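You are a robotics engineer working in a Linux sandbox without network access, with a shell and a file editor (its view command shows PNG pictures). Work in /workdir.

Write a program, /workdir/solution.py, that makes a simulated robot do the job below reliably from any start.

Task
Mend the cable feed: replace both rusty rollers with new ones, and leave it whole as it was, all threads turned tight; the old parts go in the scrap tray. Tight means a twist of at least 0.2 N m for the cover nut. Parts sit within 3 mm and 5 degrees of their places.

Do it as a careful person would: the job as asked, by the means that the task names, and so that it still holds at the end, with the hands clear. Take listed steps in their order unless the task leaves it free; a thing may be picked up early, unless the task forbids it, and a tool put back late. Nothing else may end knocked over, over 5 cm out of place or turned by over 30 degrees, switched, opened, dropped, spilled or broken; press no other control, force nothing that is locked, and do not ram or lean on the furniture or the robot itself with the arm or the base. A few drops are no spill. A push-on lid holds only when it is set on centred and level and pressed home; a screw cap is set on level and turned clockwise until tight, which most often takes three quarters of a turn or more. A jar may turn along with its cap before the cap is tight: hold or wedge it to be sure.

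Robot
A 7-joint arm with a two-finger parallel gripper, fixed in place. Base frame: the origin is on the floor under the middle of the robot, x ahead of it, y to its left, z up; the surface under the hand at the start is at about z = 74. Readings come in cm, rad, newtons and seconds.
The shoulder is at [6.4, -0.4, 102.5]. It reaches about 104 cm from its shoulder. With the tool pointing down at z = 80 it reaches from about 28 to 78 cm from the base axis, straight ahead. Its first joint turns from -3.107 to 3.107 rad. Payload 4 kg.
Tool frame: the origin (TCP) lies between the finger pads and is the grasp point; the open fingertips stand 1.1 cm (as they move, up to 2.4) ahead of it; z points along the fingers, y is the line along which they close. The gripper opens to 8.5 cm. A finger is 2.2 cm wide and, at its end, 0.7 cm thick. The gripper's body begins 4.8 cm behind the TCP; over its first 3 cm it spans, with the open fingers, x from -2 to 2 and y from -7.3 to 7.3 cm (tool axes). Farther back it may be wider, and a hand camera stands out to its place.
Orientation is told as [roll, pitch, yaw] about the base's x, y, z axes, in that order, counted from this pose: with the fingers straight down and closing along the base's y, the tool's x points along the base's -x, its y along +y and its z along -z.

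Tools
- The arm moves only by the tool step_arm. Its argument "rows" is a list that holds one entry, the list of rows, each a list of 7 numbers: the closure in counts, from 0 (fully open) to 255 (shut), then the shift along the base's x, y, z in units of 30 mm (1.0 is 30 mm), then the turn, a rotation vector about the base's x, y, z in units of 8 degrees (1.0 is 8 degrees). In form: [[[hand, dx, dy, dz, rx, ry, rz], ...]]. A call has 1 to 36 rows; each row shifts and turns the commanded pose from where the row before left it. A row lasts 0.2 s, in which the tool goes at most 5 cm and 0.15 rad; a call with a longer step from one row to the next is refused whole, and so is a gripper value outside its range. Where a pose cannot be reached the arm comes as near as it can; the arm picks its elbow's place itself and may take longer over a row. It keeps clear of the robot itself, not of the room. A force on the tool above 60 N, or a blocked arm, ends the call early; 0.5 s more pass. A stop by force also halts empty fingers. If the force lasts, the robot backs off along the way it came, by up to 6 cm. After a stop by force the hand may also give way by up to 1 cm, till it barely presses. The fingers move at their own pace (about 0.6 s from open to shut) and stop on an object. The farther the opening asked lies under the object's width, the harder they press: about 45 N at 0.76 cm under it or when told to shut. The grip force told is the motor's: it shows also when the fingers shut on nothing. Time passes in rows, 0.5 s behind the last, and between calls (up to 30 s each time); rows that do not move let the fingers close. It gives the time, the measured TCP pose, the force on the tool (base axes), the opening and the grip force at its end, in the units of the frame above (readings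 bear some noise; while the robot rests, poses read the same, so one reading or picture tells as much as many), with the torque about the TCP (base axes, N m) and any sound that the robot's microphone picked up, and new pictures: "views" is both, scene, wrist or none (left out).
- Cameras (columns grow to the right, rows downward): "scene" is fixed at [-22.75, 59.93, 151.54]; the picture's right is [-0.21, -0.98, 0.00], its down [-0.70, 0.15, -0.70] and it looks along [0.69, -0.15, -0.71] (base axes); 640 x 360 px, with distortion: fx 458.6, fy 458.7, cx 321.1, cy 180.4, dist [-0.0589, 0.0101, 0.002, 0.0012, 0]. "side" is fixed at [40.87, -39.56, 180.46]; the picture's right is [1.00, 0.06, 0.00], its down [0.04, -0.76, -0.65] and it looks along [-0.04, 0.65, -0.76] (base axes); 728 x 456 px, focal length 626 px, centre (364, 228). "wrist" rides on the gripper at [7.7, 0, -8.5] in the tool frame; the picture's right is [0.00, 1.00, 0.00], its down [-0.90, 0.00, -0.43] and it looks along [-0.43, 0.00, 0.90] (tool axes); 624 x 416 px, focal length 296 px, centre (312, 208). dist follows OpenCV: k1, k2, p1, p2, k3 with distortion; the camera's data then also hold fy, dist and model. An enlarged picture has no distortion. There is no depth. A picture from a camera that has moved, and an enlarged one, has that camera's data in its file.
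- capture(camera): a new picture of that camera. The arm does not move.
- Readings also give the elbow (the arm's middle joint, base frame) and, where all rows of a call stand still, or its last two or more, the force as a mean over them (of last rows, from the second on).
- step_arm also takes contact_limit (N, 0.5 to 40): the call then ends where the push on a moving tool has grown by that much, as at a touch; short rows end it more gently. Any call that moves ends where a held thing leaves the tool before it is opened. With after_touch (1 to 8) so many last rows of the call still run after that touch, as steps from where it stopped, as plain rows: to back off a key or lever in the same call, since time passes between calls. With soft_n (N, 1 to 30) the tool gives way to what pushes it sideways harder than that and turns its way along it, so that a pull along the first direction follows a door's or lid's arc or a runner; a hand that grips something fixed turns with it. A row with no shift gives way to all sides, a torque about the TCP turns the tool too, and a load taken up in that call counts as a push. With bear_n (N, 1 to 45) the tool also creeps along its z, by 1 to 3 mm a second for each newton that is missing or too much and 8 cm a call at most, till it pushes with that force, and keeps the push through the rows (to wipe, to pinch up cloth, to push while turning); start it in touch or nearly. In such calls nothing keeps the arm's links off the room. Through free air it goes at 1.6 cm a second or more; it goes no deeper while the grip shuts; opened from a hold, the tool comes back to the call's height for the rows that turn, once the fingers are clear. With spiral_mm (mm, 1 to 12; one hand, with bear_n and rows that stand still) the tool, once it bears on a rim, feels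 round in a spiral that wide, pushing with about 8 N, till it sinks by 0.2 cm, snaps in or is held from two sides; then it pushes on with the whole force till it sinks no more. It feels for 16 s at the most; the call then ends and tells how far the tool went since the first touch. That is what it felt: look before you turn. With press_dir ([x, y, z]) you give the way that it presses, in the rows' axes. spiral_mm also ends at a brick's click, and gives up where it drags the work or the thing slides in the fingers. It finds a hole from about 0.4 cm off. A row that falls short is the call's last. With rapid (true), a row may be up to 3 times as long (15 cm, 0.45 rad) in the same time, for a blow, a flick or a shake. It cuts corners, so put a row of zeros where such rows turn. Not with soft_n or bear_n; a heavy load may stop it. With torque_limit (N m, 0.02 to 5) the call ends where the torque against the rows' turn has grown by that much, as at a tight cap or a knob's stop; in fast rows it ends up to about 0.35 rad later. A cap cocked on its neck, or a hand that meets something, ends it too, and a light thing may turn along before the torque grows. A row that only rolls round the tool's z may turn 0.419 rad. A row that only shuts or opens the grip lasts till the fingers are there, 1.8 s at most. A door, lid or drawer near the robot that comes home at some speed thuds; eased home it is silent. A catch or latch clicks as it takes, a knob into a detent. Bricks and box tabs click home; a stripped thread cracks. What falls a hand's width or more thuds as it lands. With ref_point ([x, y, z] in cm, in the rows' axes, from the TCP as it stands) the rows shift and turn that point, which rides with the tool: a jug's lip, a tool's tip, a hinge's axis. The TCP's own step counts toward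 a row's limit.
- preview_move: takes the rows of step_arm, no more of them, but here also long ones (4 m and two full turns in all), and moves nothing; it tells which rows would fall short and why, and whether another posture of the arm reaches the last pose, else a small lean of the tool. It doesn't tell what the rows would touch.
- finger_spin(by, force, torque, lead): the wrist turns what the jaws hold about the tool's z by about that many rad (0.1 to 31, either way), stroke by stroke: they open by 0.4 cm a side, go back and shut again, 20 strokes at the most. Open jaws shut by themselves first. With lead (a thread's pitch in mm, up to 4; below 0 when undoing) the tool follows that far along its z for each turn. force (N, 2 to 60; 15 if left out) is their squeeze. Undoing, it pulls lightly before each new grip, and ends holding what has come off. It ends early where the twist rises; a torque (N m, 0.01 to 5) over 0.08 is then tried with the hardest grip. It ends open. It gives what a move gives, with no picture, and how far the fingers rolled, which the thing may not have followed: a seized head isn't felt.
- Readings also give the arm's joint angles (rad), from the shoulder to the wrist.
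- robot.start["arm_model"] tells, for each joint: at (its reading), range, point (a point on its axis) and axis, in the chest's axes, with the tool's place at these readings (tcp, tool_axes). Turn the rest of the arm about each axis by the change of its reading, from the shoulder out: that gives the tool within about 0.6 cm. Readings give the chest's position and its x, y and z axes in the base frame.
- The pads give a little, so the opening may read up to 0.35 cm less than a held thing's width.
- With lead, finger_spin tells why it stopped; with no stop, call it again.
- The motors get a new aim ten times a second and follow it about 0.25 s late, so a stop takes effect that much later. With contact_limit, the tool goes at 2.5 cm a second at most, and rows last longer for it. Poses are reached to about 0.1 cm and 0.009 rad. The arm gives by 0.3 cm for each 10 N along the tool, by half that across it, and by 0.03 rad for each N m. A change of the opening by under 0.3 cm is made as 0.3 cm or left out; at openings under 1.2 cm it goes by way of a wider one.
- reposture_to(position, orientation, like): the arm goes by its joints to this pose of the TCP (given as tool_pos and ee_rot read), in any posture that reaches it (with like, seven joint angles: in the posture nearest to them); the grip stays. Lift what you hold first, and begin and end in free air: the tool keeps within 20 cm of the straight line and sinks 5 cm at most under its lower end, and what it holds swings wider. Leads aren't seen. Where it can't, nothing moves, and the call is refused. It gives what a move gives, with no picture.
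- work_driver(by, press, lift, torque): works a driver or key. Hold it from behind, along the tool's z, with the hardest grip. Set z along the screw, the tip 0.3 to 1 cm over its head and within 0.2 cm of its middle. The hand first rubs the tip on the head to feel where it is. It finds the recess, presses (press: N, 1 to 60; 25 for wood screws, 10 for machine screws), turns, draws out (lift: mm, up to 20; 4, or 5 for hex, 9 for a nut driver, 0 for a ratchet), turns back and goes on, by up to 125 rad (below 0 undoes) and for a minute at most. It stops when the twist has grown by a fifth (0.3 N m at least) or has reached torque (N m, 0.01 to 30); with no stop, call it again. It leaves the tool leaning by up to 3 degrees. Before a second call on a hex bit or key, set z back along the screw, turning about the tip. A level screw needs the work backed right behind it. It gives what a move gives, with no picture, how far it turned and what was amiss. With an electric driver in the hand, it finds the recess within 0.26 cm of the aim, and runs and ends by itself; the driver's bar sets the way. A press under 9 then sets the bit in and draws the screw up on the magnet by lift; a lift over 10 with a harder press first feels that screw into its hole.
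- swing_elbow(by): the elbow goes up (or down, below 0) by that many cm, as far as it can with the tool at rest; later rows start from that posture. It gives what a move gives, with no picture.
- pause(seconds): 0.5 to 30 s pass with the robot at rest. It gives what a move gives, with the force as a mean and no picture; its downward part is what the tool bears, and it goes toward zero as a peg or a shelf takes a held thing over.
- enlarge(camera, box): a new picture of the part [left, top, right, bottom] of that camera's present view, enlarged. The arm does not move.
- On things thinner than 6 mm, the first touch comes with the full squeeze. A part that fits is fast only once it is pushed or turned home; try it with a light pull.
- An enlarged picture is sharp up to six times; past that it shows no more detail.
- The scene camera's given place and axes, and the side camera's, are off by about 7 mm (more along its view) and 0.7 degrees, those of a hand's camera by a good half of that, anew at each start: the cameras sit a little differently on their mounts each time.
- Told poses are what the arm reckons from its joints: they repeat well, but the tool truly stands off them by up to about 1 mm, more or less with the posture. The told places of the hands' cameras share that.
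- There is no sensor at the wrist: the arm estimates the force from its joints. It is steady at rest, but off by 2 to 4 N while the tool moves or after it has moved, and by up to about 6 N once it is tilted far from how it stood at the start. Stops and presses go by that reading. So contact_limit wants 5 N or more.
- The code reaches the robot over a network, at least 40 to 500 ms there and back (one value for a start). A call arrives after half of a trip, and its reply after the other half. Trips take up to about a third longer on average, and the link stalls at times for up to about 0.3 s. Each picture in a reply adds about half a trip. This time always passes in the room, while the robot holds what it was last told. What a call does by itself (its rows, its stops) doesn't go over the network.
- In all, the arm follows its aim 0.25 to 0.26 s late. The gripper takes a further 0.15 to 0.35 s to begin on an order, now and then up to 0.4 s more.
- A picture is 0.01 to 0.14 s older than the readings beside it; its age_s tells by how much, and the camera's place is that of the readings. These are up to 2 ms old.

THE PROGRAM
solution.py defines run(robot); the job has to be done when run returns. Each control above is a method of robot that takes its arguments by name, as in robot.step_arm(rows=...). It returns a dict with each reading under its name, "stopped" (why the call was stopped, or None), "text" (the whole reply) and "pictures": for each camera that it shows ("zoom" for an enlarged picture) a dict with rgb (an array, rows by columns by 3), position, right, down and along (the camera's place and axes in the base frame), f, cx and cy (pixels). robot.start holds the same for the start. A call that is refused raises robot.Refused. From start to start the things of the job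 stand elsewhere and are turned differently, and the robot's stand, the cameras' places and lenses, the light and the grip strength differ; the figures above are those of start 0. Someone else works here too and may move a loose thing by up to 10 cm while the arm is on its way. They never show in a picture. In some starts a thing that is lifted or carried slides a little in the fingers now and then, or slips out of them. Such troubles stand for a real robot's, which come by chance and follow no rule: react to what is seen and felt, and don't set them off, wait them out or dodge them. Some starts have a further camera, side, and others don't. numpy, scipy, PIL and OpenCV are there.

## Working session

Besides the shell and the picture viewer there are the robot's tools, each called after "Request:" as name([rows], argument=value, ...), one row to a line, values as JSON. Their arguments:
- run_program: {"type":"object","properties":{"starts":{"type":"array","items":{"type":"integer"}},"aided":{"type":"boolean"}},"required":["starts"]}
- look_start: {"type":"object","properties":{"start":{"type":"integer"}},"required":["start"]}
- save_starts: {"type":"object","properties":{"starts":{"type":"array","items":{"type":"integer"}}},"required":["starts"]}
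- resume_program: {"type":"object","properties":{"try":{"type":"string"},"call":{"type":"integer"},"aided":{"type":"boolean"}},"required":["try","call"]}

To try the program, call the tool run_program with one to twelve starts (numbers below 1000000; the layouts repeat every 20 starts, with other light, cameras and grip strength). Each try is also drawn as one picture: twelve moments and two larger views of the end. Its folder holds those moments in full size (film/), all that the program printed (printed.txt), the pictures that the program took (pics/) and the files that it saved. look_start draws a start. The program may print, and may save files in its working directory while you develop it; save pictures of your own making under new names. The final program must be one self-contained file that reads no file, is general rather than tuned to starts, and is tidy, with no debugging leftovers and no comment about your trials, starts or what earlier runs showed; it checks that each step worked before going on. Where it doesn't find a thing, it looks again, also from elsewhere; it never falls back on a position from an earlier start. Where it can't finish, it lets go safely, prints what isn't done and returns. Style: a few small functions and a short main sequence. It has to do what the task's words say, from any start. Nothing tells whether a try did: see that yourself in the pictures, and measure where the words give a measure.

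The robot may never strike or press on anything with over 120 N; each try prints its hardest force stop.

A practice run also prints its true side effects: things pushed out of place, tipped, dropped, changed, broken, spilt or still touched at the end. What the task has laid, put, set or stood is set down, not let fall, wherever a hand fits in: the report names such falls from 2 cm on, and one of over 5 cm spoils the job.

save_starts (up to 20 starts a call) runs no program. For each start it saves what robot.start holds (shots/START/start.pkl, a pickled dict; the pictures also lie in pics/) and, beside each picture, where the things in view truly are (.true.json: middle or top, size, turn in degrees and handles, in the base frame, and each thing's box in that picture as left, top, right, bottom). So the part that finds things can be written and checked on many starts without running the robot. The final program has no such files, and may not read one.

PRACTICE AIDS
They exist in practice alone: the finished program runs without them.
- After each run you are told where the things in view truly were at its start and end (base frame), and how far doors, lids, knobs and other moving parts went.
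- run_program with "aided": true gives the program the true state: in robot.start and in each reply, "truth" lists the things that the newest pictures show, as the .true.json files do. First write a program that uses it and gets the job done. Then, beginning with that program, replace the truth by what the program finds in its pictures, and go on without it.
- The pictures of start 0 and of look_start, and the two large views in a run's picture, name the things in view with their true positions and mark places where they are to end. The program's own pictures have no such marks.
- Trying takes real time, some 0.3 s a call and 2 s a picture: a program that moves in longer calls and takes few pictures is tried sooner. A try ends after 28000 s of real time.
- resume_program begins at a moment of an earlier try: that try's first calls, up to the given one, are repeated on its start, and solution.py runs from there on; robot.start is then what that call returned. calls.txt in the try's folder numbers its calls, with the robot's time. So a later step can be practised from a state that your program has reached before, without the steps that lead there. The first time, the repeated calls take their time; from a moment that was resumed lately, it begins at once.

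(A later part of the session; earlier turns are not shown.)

Request:
run_program(starts=[40,42,43,44,45,46,47,48,49,50,51,52], aided=true)

```text
start 40: the program ran to its end; ended at 995 s after 436 calls; force stops 0; side effects: none; picture: runs/023_start40/film.png
truly, at the start (base frame, cm): feed roller middle [40.1, 47.1, 78.2], turned -45.0 degrees; feed roller middle [39.6, 30.9, 74.8], turned 49.0 degrees; feed roller middle [28.5, 73.2, 74.8], turned -127.0 degrees; feed cover middle [38.5, 45.6, 80.9], turned -45.0 degrees; cover nut middle [34.9, 49.3, 80.9], turned -45.0 degrees; cover nut middle [42.2, 41.9, 80.9], turned -45.0 degrees; rusty roller middle [36.5, 46.2, 78.2], turned -45.0 degrees; rusty roller middle [39.1, 43.5, 78.2], turned -45.0 degrees; scrap top [54.6, 30.5, 74.4], turned -37.0 degrees; scrap tray middle [54.6, 30.5, 75.4], turned -37.0 degrees; leaflet middle [55.8, 55.7, 87.3], turned -45.0 degrees
truly, at the end (base frame, cm): feed roller middle [40.1, 47.1, 78.2], turned -45.0 degrees; feed roller middle [36.5, 46.2, 78.2], turned -8.0 degrees; feed roller middle [39.1, 43.6, 78.2], turned -65.0 degrees; feed cover middle [38.6, 45.6, 80.9], turned -45.0 degrees; cover nut middle [42.2, 41.9, 80.9], turned -158.0 degrees; cover nut middle [34.9, 49.3, 80.9], turned -148.0 degrees; rusty roller middle [53.1, 28.6, 75.2], turned 22.0 degrees; rusty roller middle [56.2, 32.4, 75.2], turned -97.0 degrees; scrap top [54.6, 30.5, 74.4], turned -37.0 degrees; leaflet middle [55.8, 55.7, 87.3], turned -45.0 degrees; scrap tray middle [54.6, 30.5, 75.4], turned -37.0 degrees
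469 fit a new roller: the new roller sits askew in the fingers
995 The feed is mended.

start 42: the program ran to its end; ended at 864 s after 402 calls; force stops 0; side effects: none; picture: runs/023_start42/film.png
truly, at the start (base frame, cm): feed roller middle [50.7, 29.5, 78.2], turned -45.0 degrees; feed roller middle [31.2, 34.9, 74.8], turned 72.0 degrees; feed roller middle [40.0, 36.8, 74.8], turned -128.0 degrees; feed cover middle [49.1, 27.9, 80.9], turned -45.0 degrees; cover nut middle [45.5, 31.6, 80.9], turned -45.0 degrees; cover nut middle [52.8, 24.3, 80.9], turned -45.0 degrees; rusty roller middle [47.1, 28.5, 78.2], turned -45.0 degrees; rusty roller middle [49.7, 25.9, 78.2], turned -45.0 degrees; scrap top [60.2, 12.7, 74.4], turned -44.0 degrees
truly, at the end (base frame, cm): feed roller middle [50.7, 29.5, 78.2], turned -45.0 degrees; feed roller middle [49.7, 25.9, 78.2], turned 122.0 degrees; feed roller middle [47.1, 28.5, 78.2], turned 109.0 degrees; feed cover middle [49.1, 28.0, 80.9], turned -45.0 degrees; cover nut middle [52.8, 24.3, 80.9], turned -134.0 degrees; cover nut middle [45.5, 31.6, 80.9], turned -122.0 degrees; rusty roller middle [58.6, 11.0, 75.2], turned 15.0 degrees; rusty roller middle [62.0, 14.7, 75.2], turned -103.0 degrees; scrap top [60.2, 12.7, 74.4], turned -44.0 degrees; leaflet middle [64.0, 40.8, 87.3], turned -47.0 degrees; scrap tray middle [60.2, 12.7, 75.4], turned -44.0 degrees
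864 The feed is mended.

start 43: the program ran to its end; ended at 857 s after 422 calls; force stops 0; side effects: none; picture: runs/023_start43/film.png
truly, at the start (base frame, cm): feed roller middle [40.1, 33.0, 78.2], turned -45.0 degrees; feed roller middle [25.8, 56.0, 74.8], turned -173.0 degrees; feed roller middle [26.6, 27.8, 74.8], turned 102.0 degrees; feed cover middle [38.5, 31.5, 80.9], turned -45.0 degrees; cover nut middle [34.9, 35.1, 80.9], turned -45.0 degrees; cover nut middle [42.2, 27.8, 80.9], turned -45.0 degrees; rusty roller middle [36.5, 32.0, 78.2], turned -45.0 degrees; rusty roller middle [39.1, 29.4, 78.2], turned -45.0 degrees; scrap top [49.6, 9.5, 74.4], turned -29.0 degrees; leaflet middle [52.6, 45.5, 87.3], turned -45.0 degrees
truly, at the end (base frame, cm): feed roller middle [40.1, 33.0, 78.2], turned -45.0 degrees; feed roller middle [39.0, 29.4, 78.2], turned -10.0 degrees; feed roller middle [36.5, 32.1, 78.2], turned 34.0 degrees; feed cover middle [38.6, 31.5, 80.9], turned -45.0 degrees; cover nut middle [42.2, 27.8, 80.9], turned -143.0 degrees; cover nut middle [34.9, 35.2, 80.9], turned -162.0 degrees; rusty roller middle [48.5, 7.4, 75.2], turned 30.0 degrees; rusty roller middle [50.8, 11.7, 75.2], turned -84.0 degrees; scrap top [49.6, 9.5, 74.4], turned -29.0 degrees; leaflet middle [52.6, 45.5, 87.3], turned -45.0 degrees; scrap tray middle [49.6, 9.5, 75.4], turned -29.0 degrees
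326 scrap a rusty roller: the rusty roller slipped out of the fingers
857 The feed is mended.

start 44: the program ran to its end; ended at 930 s after 408 calls; force stops 0; side effects: none; picture: runs/023_start44/film.png
truly, at the start (base frame, cm): feed roller middle [37.8, 64.4, 74.8], turned -72.0 degrees; feed roller middle [27.6, 59.1, 74.8], turned -69.0 degrees; feed cover middle [45.6, 52.7, 80.9], turned -45.0 degrees; cover nut middle [41.9, 56.4, 80.9], turned -45.0 degrees; cover nut middle [49.3, 49.0, 80.9], turned -45.0 degrees; rusty roller middle [43.5, 53.2, 78.2], turned -45.0 degrees; rusty roller middle [46.2, 50.6, 78.2], turned -45.0 degrees; scrap top [59.0, 30.2, 74.4], turned -35.0 degrees
truly, at the end (base frame, cm): feed roller middle [47.1, 54.2, 78.2], turned -45.0 degrees; feed roller middle [43.5, 53.2, 78.2], turned 165.0 degrees; feed roller middle [46.2, 50.6, 78.2], turned -34.0 degrees; feed cover middle [45.7, 52.7, 80.9], turned -45.0 degrees; cover nut middle [49.3, 49.0, 80.9], turned -159.0 degrees; cover nut middle [41.9, 56.4, 80.9], turned -143.0 degrees; rusty roller middle [57.7, 28.3, 75.2], turned 18.0 degrees; rusty roller middle [60.4, 32.4, 75.2], turned -91.0 degrees; scrap top [59.0, 30.2, 74.4], turned -35.0 degrees; leaflet middle [59.6, 66.7, 87.3], turned -45.0 degrees; scrap tray middle [59.0, 30.2, 75.4], turned -35.0 degrees
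402 scrap a rusty roller: the rusty roller slipped out of the fingers
930 The feed is mended.

start 45: the program ran to its end; ended at 1041 s after 397 calls; force stops 0; side effects: none; picture: runs/023_start45/film.png
truly, at the start (base frame, cm): feed roller middle [51.1, 52.5, 74.8], turned 57.0 degrees; feed roller middle [37.5, 56.5, 74.8], turned 155.0 degrees; feed cover middle [56.2, 42.1, 80.9], turned -45.0 degrees; cover nut middle [52.5, 45.8, 80.9], turned -45.0 degrees; cover nut middle [59.9, 38.4, 80.9], turned -45.0 degrees; rusty roller middle [54.1, 42.6, 78.2], turned -45.0 degrees; rusty roller middle [56.8, 40.0, 78.2], turned -45.0 degrees; scrap top [67.4, 28.4, 74.4], turned -61.0 degrees
truly, at the end (base frame, cm): feed roller middle [57.7, 43.6, 78.2], turned -45.0 degrees; feed roller middle [56.8, 40.0, 78.2], turned -113.0 degrees; feed roller middle [54.1, 42.6, 78.2], turned 80.0 degrees; feed cover middle [56.3, 42.0, 80.9], turned -45.0 degrees; cover nut middle [59.9, 38.4, 80.9], turned -145.0 degrees; cover nut middle [52.5, 45.8, 80.9], turned -143.0 degrees; rusty roller middle [69.7, 29.7, 75.2], turned -2.0 degrees; rusty roller middle [65.3, 27.3, 75.2], turned -121.0 degrees; scrap top [67.4, 28.4, 74.4], turned -61.0 degrees; leaflet middle [67.1, 58.7, 87.3], turned -47.0 degrees; scrap tray middle [67.4, 28.4, 75.4], turned -61.0 degrees
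1041 The feed is mended.

start 46: the program ran to its end; ended at 843 s after 406 calls; force stops 0; side effects: none; picture: runs/023_start46/film.png
truly, at the start (base frame, cm): feed roller middle [35.4, 43.1, 74.8], turned -144.0 degrees; feed roller middle [29.6, 40.2, 74.8], turned 66.0 degrees; feed cover middle [52.7, 31.5, 80.9], turned -45.0 degrees; cover nut middle [49.0, 35.2, 80.9], turned -45.0 degrees; cover nut middle [56.4, 27.8, 80.9], turned -45.0 degrees; rusty roller middle [50.6, 32.0, 78.2], turned -45.0 degrees; rusty roller middle [53.2, 29.4, 78.2], turned -45.0 degrees; scrap top [63.7, 10.1, 74.4], turned -48.0 degrees
truly, at the end (base frame, cm): feed roller middle [54.2, 33.0, 78.2], turned -45.0 degrees; feed roller middle [50.5, 32.0, 78.2], turned 146.0 degrees; feed roller middle [53.3, 29.4, 78.2], turned 111.0 degrees; feed cover middle [52.7, 31.5, 80.9], turned -45.0 degrees; cover nut middle [56.4, 27.8, 80.9], turned -138.0 degrees; cover nut middle [49.0, 35.2, 80.9], turned -126.0 degrees; rusty roller middle [62.0, 8.4, 75.2], turned 12.0 degrees; rusty roller middle [65.6, 11.8, 75.2], turned -106.0 degrees; scrap top [63.7, 10.1, 74.4], turned -48.0 degrees; leaflet middle [66.2, 46.1, 87.3], turned -44.0 degrees; scrap tray middle [63.7, 10.1, 75.4], turned -48.0 degrees
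843 The feed is mended.

start 47: the program ran to its end; ended at 820 s after 415 calls; force stops 0; side effects: none; picture: runs/023_start47/film.png
truly, at the start (base frame, cm): feed roller middle [43.6, 36.5, 78.2], turned -45.0 degrees; feed roller middle [45.4, 24.0, 74.8], turned 118.0 degrees; feed roller middle [34.8, 27.7, 74.8], turned 109.0 degrees; feed cover middle [42.1, 35.0, 80.9], turned -45.0 degrees; cover nut middle [38.4, 38.7, 80.9], turned -45.0 degrees; cover nut middle [45.7, 31.3, 80.9], turned -45.0 degrees; rusty roller middle [40.0, 35.6, 78.2], turned -45.0 degrees; rusty roller middle [42.6, 32.9, 78.2], turned -45.0 degrees; scrap top [59.2, 15.6, 74.4], turned -31.0 degrees; leaflet middle [56.1, 49.1, 87.3], turned -45.0 degrees
truly, at the end (base frame, cm): feed roller middle [43.6, 36.5, 78.2], turned -45.0 degrees; feed roller middle [42.7, 33.0, 78.2], turned 146.0 degrees; feed roller middle [40.0, 35.5, 78.2], turned 46.0 degrees; feed cover middle [42.1, 35.0, 80.9], turned -45.0 degrees; cover nut middle [45.7, 31.3, 80.9], turned -154.0 degrees; cover nut middle [38.4, 38.7, 80.9], turned -139.0 degrees; rusty roller middle [58.1, 13.5, 75.2], turned 30.0 degrees; rusty roller middle [60.6, 17.9, 75.2], turned -90.0 degrees; scrap top [59.2, 15.6, 74.4], turned -31.0 degrees; leaflet middle [56.1, 49.1, 87.3], turned -45.0 degrees; scrap tray middle [59.2, 15.6, 75.4], turned -31.0 degrees
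820 The feed is mended.

start 48: the program ran to its end; ended at 1018 s after 406 calls; force stops 0; side effects: none; picture: runs/023_start48/film.png
truly, at the start (base frame, cm): feed roller middle [47.1, 33.0, 78.2], turned -45.0 degrees; feed roller middle [30.2, 34.2, 74.8], turned 176.0 degrees; feed roller middle [60.3, 23.6, 74.8], turned -12.0 degrees; feed cover middle [45.6, 31.5, 80.9], turned -45.0 degrees; cover nut middle [41.9, 35.2, 80.9], turned -45.0 degrees; cover nut middle [49.3, 27.8, 80.9], turned -45.0 degrees; rusty roller middle [43.5, 32.0, 78.2], turned -45.0 degrees; rusty roller middle [46.2, 29.4, 78.2], turned -45.0 degrees; scrap top [65.6, 11.2, 74.4], turned -37.0 degrees; scrap tray middle [65.6, 11.2, 75.4], turned -37.0 degrees
truly, at the end (base frame, cm): feed roller middle [47.1, 33.0, 78.2], turned -45.0 degrees; feed roller middle [43.5, 32.0, 78.2], turned 106.0 degrees; feed roller middle [46.2, 29.4, 78.2], turned -171.0 degrees; feed cover middle [45.6, 31.5, 80.9], turned -45.0 degrees; cover nut middle [49.3, 27.8, 80.9], turned -144.0 degrees; cover nut middle [41.9, 35.2, 80.9], turned -134.0 degrees; rusty roller middle [64.1, 9.3, 75.2], turned 23.0 degrees; rusty roller middle [67.1, 13.3, 75.2], turned -97.0 degrees; scrap top [65.6, 11.2, 74.4], turned -37.0 degrees; leaflet middle [58.6, 45.7, 87.3], turned -46.0 degrees; scrap tray middle [65.6, 11.2, 75.4], turned -37.0 degrees
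1018 The feed is mended.

start 49: the program ran to its end; ended at 829 s after 407 calls; force stops 0; side effects: none; picture: runs/023_start49/film.png
truly, at the start (base frame, cm): feed roller middle [43.6, 36.5, 78.2], turned -45.0 degrees; feed roller middle [33.1, 34.2, 74.8], turned -80.0 degrees; feed roller middle [31.4, 50.1, 74.8], turned -24.0 degrees; feed cover middle [42.1, 35.0, 80.9], turned -45.0 degrees; cover nut middle [38.4, 38.7, 80.9], turned -45.0 degrees; cover nut middle [45.7, 31.3, 80.9], turned -45.0 degrees; rusty roller middle [40.0, 35.6, 78.2], turned -45.0 degrees; rusty roller middle [42.6, 32.9, 78.2], turned -45.0 degrees; scrap top [57.1, 19.1, 74.4], turned -28.0 degrees; scrap tray middle [57.1, 19.1, 75.4], turned -28.0 degrees
truly, at the end (base frame, cm): feed roller middle [43.6, 36.5, 78.2], turned -45.0 degrees; feed roller middle [39.9, 35.6, 78.2], turned -147.0 degrees; feed roller middle [42.6, 33.0, 78.2], turned 18.0 degrees; feed cover middle [42.1, 35.0, 80.9], turned -45.0 degrees; cover nut middle [45.7, 31.3, 80.9], turned -149.0 degrees; cover nut middle [38.4, 38.7, 80.9], turned -141.0 degrees; rusty roller middle [55.9, 17.0, 75.2], turned 32.0 degrees; rusty roller middle [58.4, 21.4, 75.2], turned -85.0 degrees; scrap top [57.1, 19.1, 74.4], turned -28.0 degrees; leaflet middle [62.4, 42.6, 87.3], turned -46.0 degrees; scrap tray middle [57.1, 19.1, 75.4], turned -28.0 degrees
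0 find the feed: it found no way there; nothing moved
829 The feed is mended.

start 50: the program ran to its end; ended at 843 s after 403 calls; force stops 0; side effects: none; picture: runs/023_start50/film.png
truly, at the start (base frame, cm): feed roller middle [52.0, 49.3, 74.8], turned 131.0 degrees; feed roller middle [60.7, 39.5, 74.8], turned 67.0 degrees; feed cover middle [52.7, 38.5, 80.9], turned -45.0 degrees; cover nut middle [49.0, 42.2, 80.9], turned -45.0 degrees; cover nut middle [56.3, 34.9, 80.9], turned -45.0 degrees; rusty roller middle [50.6, 39.1, 78.2], turned -45.0 degrees; rusty roller middle [53.2, 36.5, 78.2], turned -45.0 degrees; scrap top [66.1, 18.7, 74.4], turned -63.0 degrees
truly, at the end (base frame, cm): feed roller middle [54.2, 40.1, 78.2], turned -45.0 degrees; feed roller middle [53.2, 36.5, 78.2], turned -22.0 degrees; feed roller middle [50.6, 39.1, 78.2], turned 168.0 degrees; feed cover middle [52.7, 38.6, 80.9], turned -45.0 degrees; cover nut middle [56.3, 34.9, 80.9], turned -141.0 degrees; cover nut middle [49.0, 42.2, 80.9], turned -137.0 degrees; rusty roller middle [63.9, 17.7, 75.2], turned -7.0 degrees; rusty roller middle [68.4, 19.9, 75.2], turned -123.0 degrees; scrap top [66.1, 18.7, 74.4], turned -63.0 degrees; leaflet middle [66.1, 53.7, 87.3], turned -45.0 degrees; scrap tray middle [66.1, 18.7, 75.4], turned -63.0 degrees
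842 The feed is mended.

start 51: the program ran to its end; ended at 961 s after 408 calls; force stops 0; side effects: none; picture: runs/023_start51/film.png
truly, at the start (base frame, cm): feed roller middle [40.1, 40.1, 78.2], turned -45.0 degrees; feed roller middle [33.7, 26.6, 74.8], turned 162.0 degrees; feed roller middle [26.5, 52.4, 74.8], turned -134.0 degrees; feed cover middle [38.5, 38.5, 80.9], turned -45.0 degrees; cover nut middle [34.9, 42.2, 80.9], turned -45.0 degrees; cover nut middle [42.2, 34.9, 80.9], turned -45.0 degrees; rusty roller middle [36.5, 39.1, 78.2], turned -45.0 degrees; rusty roller middle [39.1, 36.5, 78.2], turned -45.0 degrees; scrap top [59.8, 18.5, 74.4], turned -35.0 degrees; leaflet middle [50.7, 53.5, 87.3], turned -44.0 degrees; scrap tray middle [59.8, 18.5, 75.4], turned -35.0 degrees
truly, at the end (base frame, cm): feed roller middle [40.1, 40.1, 78.2], turned -45.0 degrees; feed roller middle [36.5, 39.1, 78.2], turned 105.0 degrees; feed roller middle [39.1, 36.4, 78.2], turned -123.0 degrees; feed cover middle [38.6, 38.6, 80.9], turned -45.0 degrees; cover nut middle [42.2, 34.9, 80.9], turned -157.0 degrees; cover nut middle [34.9, 42.2, 80.9], turned -144.0 degrees; rusty roller middle [58.4, 16.5, 75.2], turned 24.0 degrees; rusty roller middle [61.2, 20.7, 75.2], turned -94.0 degrees; scrap top [59.8, 18.5, 74.4], turned -35.0 degrees; leaflet middle [50.7, 53.5, 87.3], turned -44.0 degrees; scrap tray middle [59.8, 18.5, 75.4], turned -35.0 degrees
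961 The feed is mended.

start 52: the program ran to its end; ended at 972 s after 428 calls; force stops 0; side effects: none; picture: runs/023_start52/film.png
truly, at the start (base frame, cm): feed roller middle [37.5, 46.1, 74.8], turned -106.0 degrees; feed roller middle [35.6, 56.0, 74.8], turned 68.0 degrees; feed cover middle [49.1, 42.1, 80.9], turned -45.0 degrees; cover nut middle [45.5, 45.8, 80.9], turned -45.0 degrees; cover nut middle [52.8, 38.4, 80.9], turned -45.0 degrees; rusty roller middle [47.1, 42.6, 78.2], turned -45.0 degrees; rusty roller middle [49.7, 40.0, 78.2], turned -45.0 degrees; scrap top [60.6, 26.0, 74.4], turned 36.0 degrees; scrap tray middle [60.6, 26.0, 75.4], turned 36.0 degrees; leaflet middle [64.5, 54.6, 87.3], turned -45.0 degrees
truly, at the end (base frame, cm): feed roller middle [50.7, 43.6, 78.2], turned -45.0 degrees; feed roller middle [49.7, 40.0, 78.2], turned -26.0 degrees; feed roller middle [47.1, 42.6, 78.2], turned -8.0 degrees; feed cover middle [49.2, 42.1, 80.9], turned -45.0 degrees; cover nut middle [52.8, 38.4, 80.9], turned -150.0 degrees; cover nut middle [45.5, 45.8, 80.9], turned -140.0 degrees; rusty roller middle [62.2, 24.0, 75.2], turned -86.0 degrees; rusty roller middle [59.1, 28.0, 75.2], turned 156.0 degrees; scrap top [60.6, 26.0, 74.4], turned 36.0 degrees; leaflet middle [64.5, 54.6, 87.3], turned -45.0 degrees; scrap tray middle [60.6, 26.0, 75.4], turned 36.0 degrees
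467 fit a new roller: the new roller slipped out of the fingers
972 The feed is mended.
```

```bash
cd /workdir && wc -l src/main.py && sed -n 1,380p src/main.py
```

```text
1030 src/main.py
"""Mends the cable feed: both rusty rollers go to the scrap tray and new ones take their places.

Lengths are in cm and angles in degrees, in the base frame. Every part shows concentric rings on
its top; the wrist camera finds them on the bench, on the feed and between the fingers.
"""
from collections import namedtuple
from functools import partial
from itertools import combinations, product

import cv2
import numpy as np
from scipy import ndimage
from scipy.optimize import least_squares
from scipy.spatial.transform import Rotation

UP = np.array([0.0, 0.0, 1.0])
LEVEL = Rotation.identity()
TRIES = 6

# The robot.
SHOULDER = np.array([6.0, 0.0, 102.5])
ARM_REACH, HAND_LENGTH, FULL_OPENING = 71.5, 31.3, 8.5
FINGER_ROW = 230
FINGER_OUTLINE = np.array([(x, y, 0) for x in (-1.1, 1.1) for y in (-4.5, -3, -1.5, 1.5, 3, 4.5)])
HAND_OUTLINE = np.array([(-10, -3, 0), (-10, 3, 0), (-2, -7, 0), (-2, 7, 0), (2, -7, 0), (2, 7, 0)])

# The bench and the feed. Heights count from the bench; the feed's u axis runs through its studs.
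ROUGH_BENCH_Z = 74.0
CARRY_HEIGHT, TRAVEL_HEIGHT, SURVEY_HEIGHT = 7.5, 13.0, 28.0
PLATE_HEIGHT, BODY_HEIGHT, ROLLER_HEIGHT, STUD_HEIGHT, COVER_HEIGHT = 0.7, 3.3, 5.1, 7.68, 8.4
PLATE_HALF_SIZE, STUD_U = np.array([8.8, 4.5]), 5.2
THREAD_PITCH, THREAD_LENGTH, STROKE = 0.1, 0.6, 280
TIGHT_TORQUE = 0.45
TRAY_SIZE, TRAY_RIM, TRAY_FLOOR = np.array([14.0, 11.0]), 2.8, 0.4


class Mishap(Exception):
    """A step did not go as it should."""


# ---------------------------------------------------------------- colours and parts

def tint(colours):
    """Redness and yellowness, both regardless of brightness."""
    logs = np.log(colours + 4)
    return logs[..., 0] - logs[..., 1], logs[..., 1] - logs[..., 2]


def tinted(redness, yellowness):
    """A test for colours whose tint lies within the two ranges."""
    def test(colours):
        red, yellow = tint(colours)
        return (redness[0] < red) & (red < redness[1]) & (yellowness[0] < yellow) & (yellow < yellowness[1])
    return test


is_yellow = tinted((-0.1, 0.4), (0.33, 9))
is_red = tinted((0.8, 9), (-9, 0.45))
is_rust = tinted((0.28, 1.0), (-0.1, 0.8))
is_green = tinted((-9, -0.25), (0, 9))
is_grey = tinted((-0.25, 0.16), (-0.3, 0.18))


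def is_wood(colours):
    red, yellow = tint(colours)
    return (red + yellow > 0.24) & (red < 0.38) & (yellow < 0.62)


# grip: the TCP over the part's top; depth: how far the part slides down into its seat;
# rings: what shows from above, as (sideways shift, height over the top, radius);
# circles: the edges all round the part, as (height over the middle, radius); colour holds within band.
Part = namedtuple("Part", "name height width grip depth rings circles colour band")
NUT = Part("nut", height=1.5, width=2.46, grip=1.15, depth=0.9, colour=is_yellow, band=(0.45, 1.0),
           rings=((0, 0, 0.34), (0, 0, 1.163)),
           circles=((0.75, 0.34), (0.75, 1.2), (-0.15, 1.22), (-0.75, 0.62), (-0.75, 0.38)))
UPTURNED_NUT = NUT._replace(rings=((0, 0, 0.62),))
ROLLER = Part("new roller", height=1.7, width=3.15, grip=0.95, depth=1.9, colour=is_grey, band=(0.55, 1.45),
              rings=((0, 0, 0.757), (0, 0, 1.178)), circles=tuple(product((-0.85, 0.85), (0.757, 1.178, 1.57))))
RUSTY = ROLLER._replace(name="rusty roller", colour=is_rust, band=(1.25, 1.5))
STUD_HOLES = tuple((u, *ring) for u in (-STUD_U, STUD_U) for ring in ((-2.36, 0.34), (-2.25, 0.45)))
COVER = Part("cover", height=3.0, width=3.0, grip=0.45, depth=2.3, colour=is_grey, band=(1.3, 2.3),
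             rings=((0, 0, 1.18), (0, 0, 1.41), (0, -0.09, 1.5), *STUD_HOLES), circles=())


# ---------------------------------------------------------------- geometry

def yawed(angle):
    return Rotation.from_euler("z", angle, degrees=True)


def pitched(angle):
    """Leans the hand about the line along which it closes; the camera rises with the angle."""
    return Rotation.from_euler("y", angle, degrees=True)


def heading(vector):
    return np.degrees(np.arctan2(vector[1], vector[0]))


def nearest_angle(angle, to, period=360):
    return to + (angle - to + period / 2) % period - period / 2


def apart(a, b):
    """Horizontal distance."""
    return np.linalg.norm((a - b)[..., :2], axis=-1)


def unit(vectors):
    return vectors / np.linalg.norm(vectors, axis=-1, keepdims=True)


def at_height(point, z):
    return np.array([point[0], point[1], z])


def lean(turn):
    return np.degrees(np.arccos(np.clip(turn.apply(UP)[2], -1, 1)))


def easy_yaw(point):
    """The yaw that puts the wrist joint in the middle of its range."""
    return heading(point - SHOULDER) - 180


def upright(point, yaw):
    """The hand's orientation: straight down, or leaning outward where the point is too far for that."""
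    rise = point[2] + HAND_LENGTH - SHOULDER[2]
    missing = apart(point, SHOULDER) - np.sqrt(ARM_REACH ** 2 - rise ** 2)
    axis = yawed(easy_yaw(point)).apply([0, 1, 0])
    return Rotation.from_rotvec(axis * np.arcsin(np.clip(missing / HAND_LENGTH, 0, 0.6))) * yawed(yaw)


def plane_grid(centre, half, step, turn=LEVEL):
    ticks = np.arange(-round(half / step), round(half / step) + 1) * step
    return centre + np.stack(np.meshgrid(ticks, ticks, [0.0]), axis=-1)[:, :, 0] @ turn.as_matrix().T


# ---------------------------------------------------------------- pictures

class View:
    """A picture together with the pose of its camera."""

    def __init__(self, picture, position, axes):
        self.rgb = picture["rgb"].astype(np.float32)
        self.position, self.axes = position, axes
        self.focal, self.centre = picture["f"], np.array([picture["cx"], picture["cy"]]) - 0.5

    def pixels(self, points):
        local = (points - self.position) @ self.axes
        return local[..., :2] / np.maximum(local[..., 2:], 1e-3) * self.focal + self.centre

    def colours(self, grid):
        """The colours seen at a grid of points; NaN outside the picture."""
        pixels = self.pixels(grid).astype(np.float32)
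        return cv2.remap(self.rgb, pixels, None, cv2.INTER_LINEAR, borderValue=(np.nan,) * 3)

    def sample(self, field, points):
        """The values at the points of a field that is laid over the picture; 0 outside it."""
        return ndimage.map_coordinates(field.T, np.moveaxis(self.pixels(points), -1, 0), order=0)

    def hide(self, part, top):
        """Blanks out a standing part, so that it is not taken for another."""
        rim = yawed(np.arange(0, 360, 30)[:, None]).apply([part.width / 2 + 0.25, 0, 0])
        corners = self.pixels(top + np.r_[rim, rim - part.height * UP]).astype(np.int32)
        cv2.fillConvexPoly(self.rgb, cv2.convexHull(corners), (np.nan,) * 3)


def told_pose(picture):
    return np.array(picture["position"]), np.array([picture[axis] for axis in ("right", "down", "along")]).T


def correlate(image, kernel):
    return cv2.filter2D(np.float32(image), -1, kernel, borderType=cv2.BORDER_CONSTANT)


def edge_field(colours):
    """Complex numbers whose angle is twice that of an edge's normal, and whose size is near 1 on a clear edge."""
    image = cv2.GaussianBlur(np.log(colours + 10), (0, 0), 0.8)
    slope = np.nan_to_num(cv2.Sobel(image, -1, 1, 0) + 1j * cv2.Sobel(image, -1, 0, 1)) / 8
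    return (slope ** 2).sum(2) / ((abs(slope) ** 2).sum(2) + 0.03 ** 2)


def ring_score(colours, radii, step):
    """For each cell of a grid, how well edges run round it at all of the radii (1 at best)."""
    edges, scores = edge_field(colours), []
    offset = plane_grid(0, max(radii) + 2 * step, step) @ [1, 1j, 0]
    for radius in radii:
        weight = np.exp(-((abs(offset) - radius) / step) ** 2)
        kernel = np.exp(2j * np.angle(offset)) * weight / weight.sum()
        scores.append(correlate(edges.real, kernel.real) + correlate(edges.imag, kernel.imag))
    return np.min(scores, axis=0)


def spot(view, part, around, reach):
    """The tops of such parts seen at the height of a point and within reach of it, the nearest first."""
    step = 0.06 if reach < 10 else 0.1
    grid = plane_grid(around, reach + 2.5, step)
    colours = view.colours(grid)
    score = ring_score(colours, [radius for *_, radius in part.rings[:2]], step)
    peaks = (score > 0.5) & (score == ndimage.maximum_filter(score, 21)) & (apart(grid, around) <= reach)
    distance = apart(plane_grid(0, part.band[1], step), 0)
    band = (part.band[0] < distance) & (distance < part.band[1])
    coloured = correlate(part.colour(colours), band / band.sum()) > 0.55
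    return sorted(grid[peaks & coloured], key=partial(apart, around))


def cover_turn(view, top, turn):
    """Of the cover's two possible orientations the one nearer to turn, found from its stud holes."""
    shift, height, radius = COVER.rings[-1]
    grid = plane_grid(top + turn.apply(height * UP), 6.6, 0.06, turn)
    score = ndimage.gaussian_filter(ring_score(view.colours(grid), [radius], 0.06), 2)
    angles = np.radians(np.arange(-90, 90, 0.5))
    holes = np.array([np.cos(angles), -np.sin(angles)]) * shift / 0.06
    match = sum(ndimage.map_coordinates(score, len(score) // 2 + side * holes, order=1) for side in (-1, 1))
    return turn * Rotation.from_rotvec(angles[match.argmax()] * UP), match.max()


def fit_rings(view, part, top, turn, slack):
    """Refines a part's pose on the edges of its rings. slack: how freely it shifts (3) and turns (3)."""
    angle = np.tile(np.linspace(0, 2 * np.pi, 60, endpoint=False), len(part.rings))
    outward = np.c_[np.cos(angle), np.sin(angle), 0 * angle]
    shift, height, radius = np.repeat(part.rings, 60, axis=0).T
    middle = np.c_[0 * shift, shift, height]

    def pose(change):
        return top + (change * slack)[:3], turn * Rotation.from_rotvec((change * slack)[3:], degrees=True)

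    def misfit(change, rays):
        origin, axes = pose(change)
        eye, rays = axes.inv().apply(view.position - origin), axes.inv().apply(rays)
        hits = eye + rays[:, None] * ((height[::60] - eye[2]) / rays[:, 2:])[..., None]
        return np.r_[abs(np.linalg.norm(hits - middle[::60], axis=2) - radius[::60]).min(1), 0.01 * change]

    change = np.zeros(6)
    for reach in (0.2, 0.12, 0.08):
        origin, axes = pose(change)
        spokes = middle[:, None] + outward[:, None] * (radius[:, None] + np.linspace(-reach, reach, 41))[..., None]
        spokes = origin + spokes @ axes.as_matrix().T
        slope = ndimage.gaussian_filter1d(np.sqrt(view.colours(spokes)), 0.3 / reach, axis=1, order=1)
        edges = spokes[np.arange(len(spokes)), np.nan_to_num(np.linalg.norm(slope, axis=2)).argmax(1)]
        fit = least_squares(misfit, change, args=(edges - view.position,), loss="cauchy", f_scale=0.02)
        change = fit.x
    return *pose(change), np.mean(np.exp(-(fit.fun[:-6] / 0.025) ** 2))


def standing_pose(view, part, top, yaw):
    """The exact top and yaw of a part that stands level at about this place."""
    turn = cover_turn(view, top, yawed(yaw))[0] if part is COVER else yawed(yaw)
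    top, turn, _ = fit_rings(view, part, top, turn, (0.5, 0.5, 0, 0, 0, 5 * (part is COVER)))
    return top, heading(turn.apply([1, 0, 0]))


def leaning_pose(view, part, middles, turn, leans, slack):
    """The top and turn of a part near one of the middles, leaning by about one of leans, and how well they fit."""
    matches = []
    for middle, plane in product(middles, turn * Rotation.from_rotvec(leans, degrees=True)):
        grid = plane_grid(middle, 3.3, 0.07, plane)
        score = ring_score(view.colours(grid), [radius for *_, radius in part.rings[:2]], 0.07)
        top = grid.reshape(-1, 3)[score.argmax()]
        plane, holes = cover_turn(view, top, plane) if part is COVER else (plane, 0)
        matches.append((score.max() + holes, top, plane))
    fits = [fit_rings(view, part, top, plane, (*slack, 5 * (part is COVER)))
            for _, top, plane in sorted(matches, key=lambda match: -match[0])[:8]]
    return max(fits, key=lambda fit: fit[2] - 0.003 * lean(turn.inv() * fit[1]))


def outline(part, middles, axes, eye):
    """Yields the edges that a part shows in each of its poses, as points, their directions and their weights."""
    sight, angles = unit(eye - middles), np.radians(np.arange(15, 360, 30))[:, None]
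    side, facing = unit(np.cross(axes, sight)), (axes * sight).sum(2)
    outward = np.cross(side, axes) * np.cos(angles) + side * np.sin(angles)
    rims = [height for height, radius in part.circles if radius > 0.45 * part.width]
    for height, radius in part.circles:
        shown = (np.sign(height) * facing > 0.25) | (radius > 0.45 * part.width) & (np.cos(angles.T) > 0)
        yield middles + height * axes + radius * outward, np.cross(axes, outward), np.sqrt(radius) * shown
    for flank in (-part.width / 2, part.width / 2):
        points = middles + flank * side + np.linspace(*rims, 5)[1:-1, None] * axes
        yield points, axes, np.full(3, 0.8 * np.ptp(rims)) * (1 - facing ** 2)


def outline_score(view, part, poses, blur):
    """For each pose, how much of the part's outline lies on edges: 0.2 or more for a true match."""
    edges, total, weights = ndimage.gaussian_filter(edge_field(view.rgb), blur), 0, 0
    for points, directions, weight in outline(part, poses[:, None, :3], poses[:, None, 3:], view.position):
        tangent = np.angle((view.pixels(points + 0.01 * directions) - view.pixels(points)) @ [1, 1j])
        match = -(view.sample(edges, points) * np.exp(-2j * tangent)).real
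        total, weights = total + (weight * (match - 0.3)).sum(1), weights + weight.sum(1)
    return total / np.sqrt(30 * weights)


def lying_pose(views, part, low, high, possible):
    """The middle, axis and score of a part that lies anyhow in a box, by a random search among possible poses."""
    random = np.random.default_rng(0)
    middles = random.uniform(low, high, (2_000_000, 3))
    masks = [cv2.blur(np.float32(part.colour(view.rgb) & ~is_wood(view.rgb)), (15, 15)) for view in views]
    middles = middles[np.median([view.sample(mask, middles) for view, mask in zip(views, masks)], axis=0) > 0.4]
    poses = np.c_[middles, random.normal(size=middles.shape)]
    for spread, keep in zip(np.geomspace(0.25, 0.02, 10), np.geomspace(3000, 30, 10).astype(int)):
        poses[:, 3:] = unit(poses[:, 3:])
        poses = poses[possible(poses[:, :3], poses[:, 3:])][:60_000]
        if not len(poses):
            return None, None, 0
        scores = np.mean([outline_score(view, part, poses, 0.8 + 7 * spread) for view in views], axis=0)
        best = poses[np.argsort(-scores)[:keep]]
        poses = np.concatenate([best] + [random.normal(best, spread) for _ in range(5)])
    return best[0, :3], best[0, 3:], scores.max()


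def stud_tip(view, nut_top):
    """The middle of the steel stud in a yellow nut, which is all that holds blue there."""
    grid = plane_grid(nut_top, 0.6, 0.02)
    blue = np.nan_to_num(view.colours(grid)[..., 2]) * (apart(grid, nut_top) < 0.6)
    weight = np.maximum(blue - (blue.max() + np.median(blue)) / 2, 0) ** 0.5 + 1e-9
    return np.average(grid.reshape(-1, 3), axis=0, weights=weight.ravel())


def red_bearing(start):
    """The direction from the shoulder in which the first pictures show red, the feed's colour."""
    grid = plane_grid(at_height(SHOULDER, ROUGH_BENCH_Z + 3), 80, 0.5)
    red = np.concatenate([grid[is_red(View(picture, *told_pose(picture)).colours(grid))]
                          for picture in start["pictures"].values()])
    return heading((np.median(red, axis=0) if len(red) else np.array(start["tool_pos"])) - SHOULDER)


# ---------------------------------------------------------------- the arm

class Arm:
    """The robot with its hand camera. Moves start from the measured pose, so errors do not add up."""

    def __init__(self, robot):
        self.robot, self.closure, self.held, self.fallen = robot, 0.0, None, None
        self.read(robot.start)
        position, axes = told_pose(robot.start["pictures"]["wrist"])
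        self.mount = self.turn.inv().apply(position - self.at), self.turn.inv() * Rotation.from_matrix(axes)

    def read(self, reply):
        self.at, self.turn = np.array(reply["tool_pos"]), Rotation.from_euler("xyz", reply["ee_rot"])
        self.width = reply["width"]
        if self.held and not self.grips(self.held):
            self.fallen, self.held = (self.held, self.at), None
            raise Mishap(f"the {self.fallen[0].name} slipped out of the fingers")
        return reply

    def grips(self, part):
        return abs(self.width - part.width) < 0.25

    @property
    def yaw(self):
        return self.angles(self.at, self.turn)[2]

    @staticmethod
    def angles(at, turn):
        roll, pitch, yaw = turn.as_euler("xyz", degrees=True)
        return np.array([roll, pitch, nearest_angle(yaw, easy_yaw(at))])

    def follow(self, poses, **options):
        """Goes through the poses, one row each. Tells whether a limit among the options stopped it."""
        rows, at, turn = [], self.at, self.turn
        for next_at, next_turn in poses:
            shift, spin = np.round(next_at - at, 2), np.round((next_turn * turn.inv()).as_rotvec(), 3)
            at, turn = at + shift, Rotation.from_rotvec(spin) * turn
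            rows.append(np.r_[self.closure, shift / 3, np.degrees(spin) / 8].tolist())
        for first in range(0, len(rows), 36):
            reply = self.read(self.robot.step_arm(rows=[rows[first:first + 36]], **options))
            if reply["stopped"] and options:
                return True
            if reply["stopped"] or "out of reach" in reply["text"]:
                raise Mishap("the arm could not follow its path")
        return False

    def move(self, at, turn=None, pace=4.0, **options):
        turn = self.turn if turn is None else turn
        first, last = self.angles(self.at, self.turn), self.angles(at, turn)
        count = int(max(np.linalg.norm(at - self.at) / pace, np.linalg.norm(last - first) / 7.5)) + 1
        turns = Rotation.from_euler("xyz", np.linspace(first, last, count + 1)[1:], degrees=True)
        return self.follow(zip(np.linspace(self.at, at, count + 1)[1:], turns), **options)

    def go(self, at, yaw):
        self.move(at, upright(at, yaw))
```

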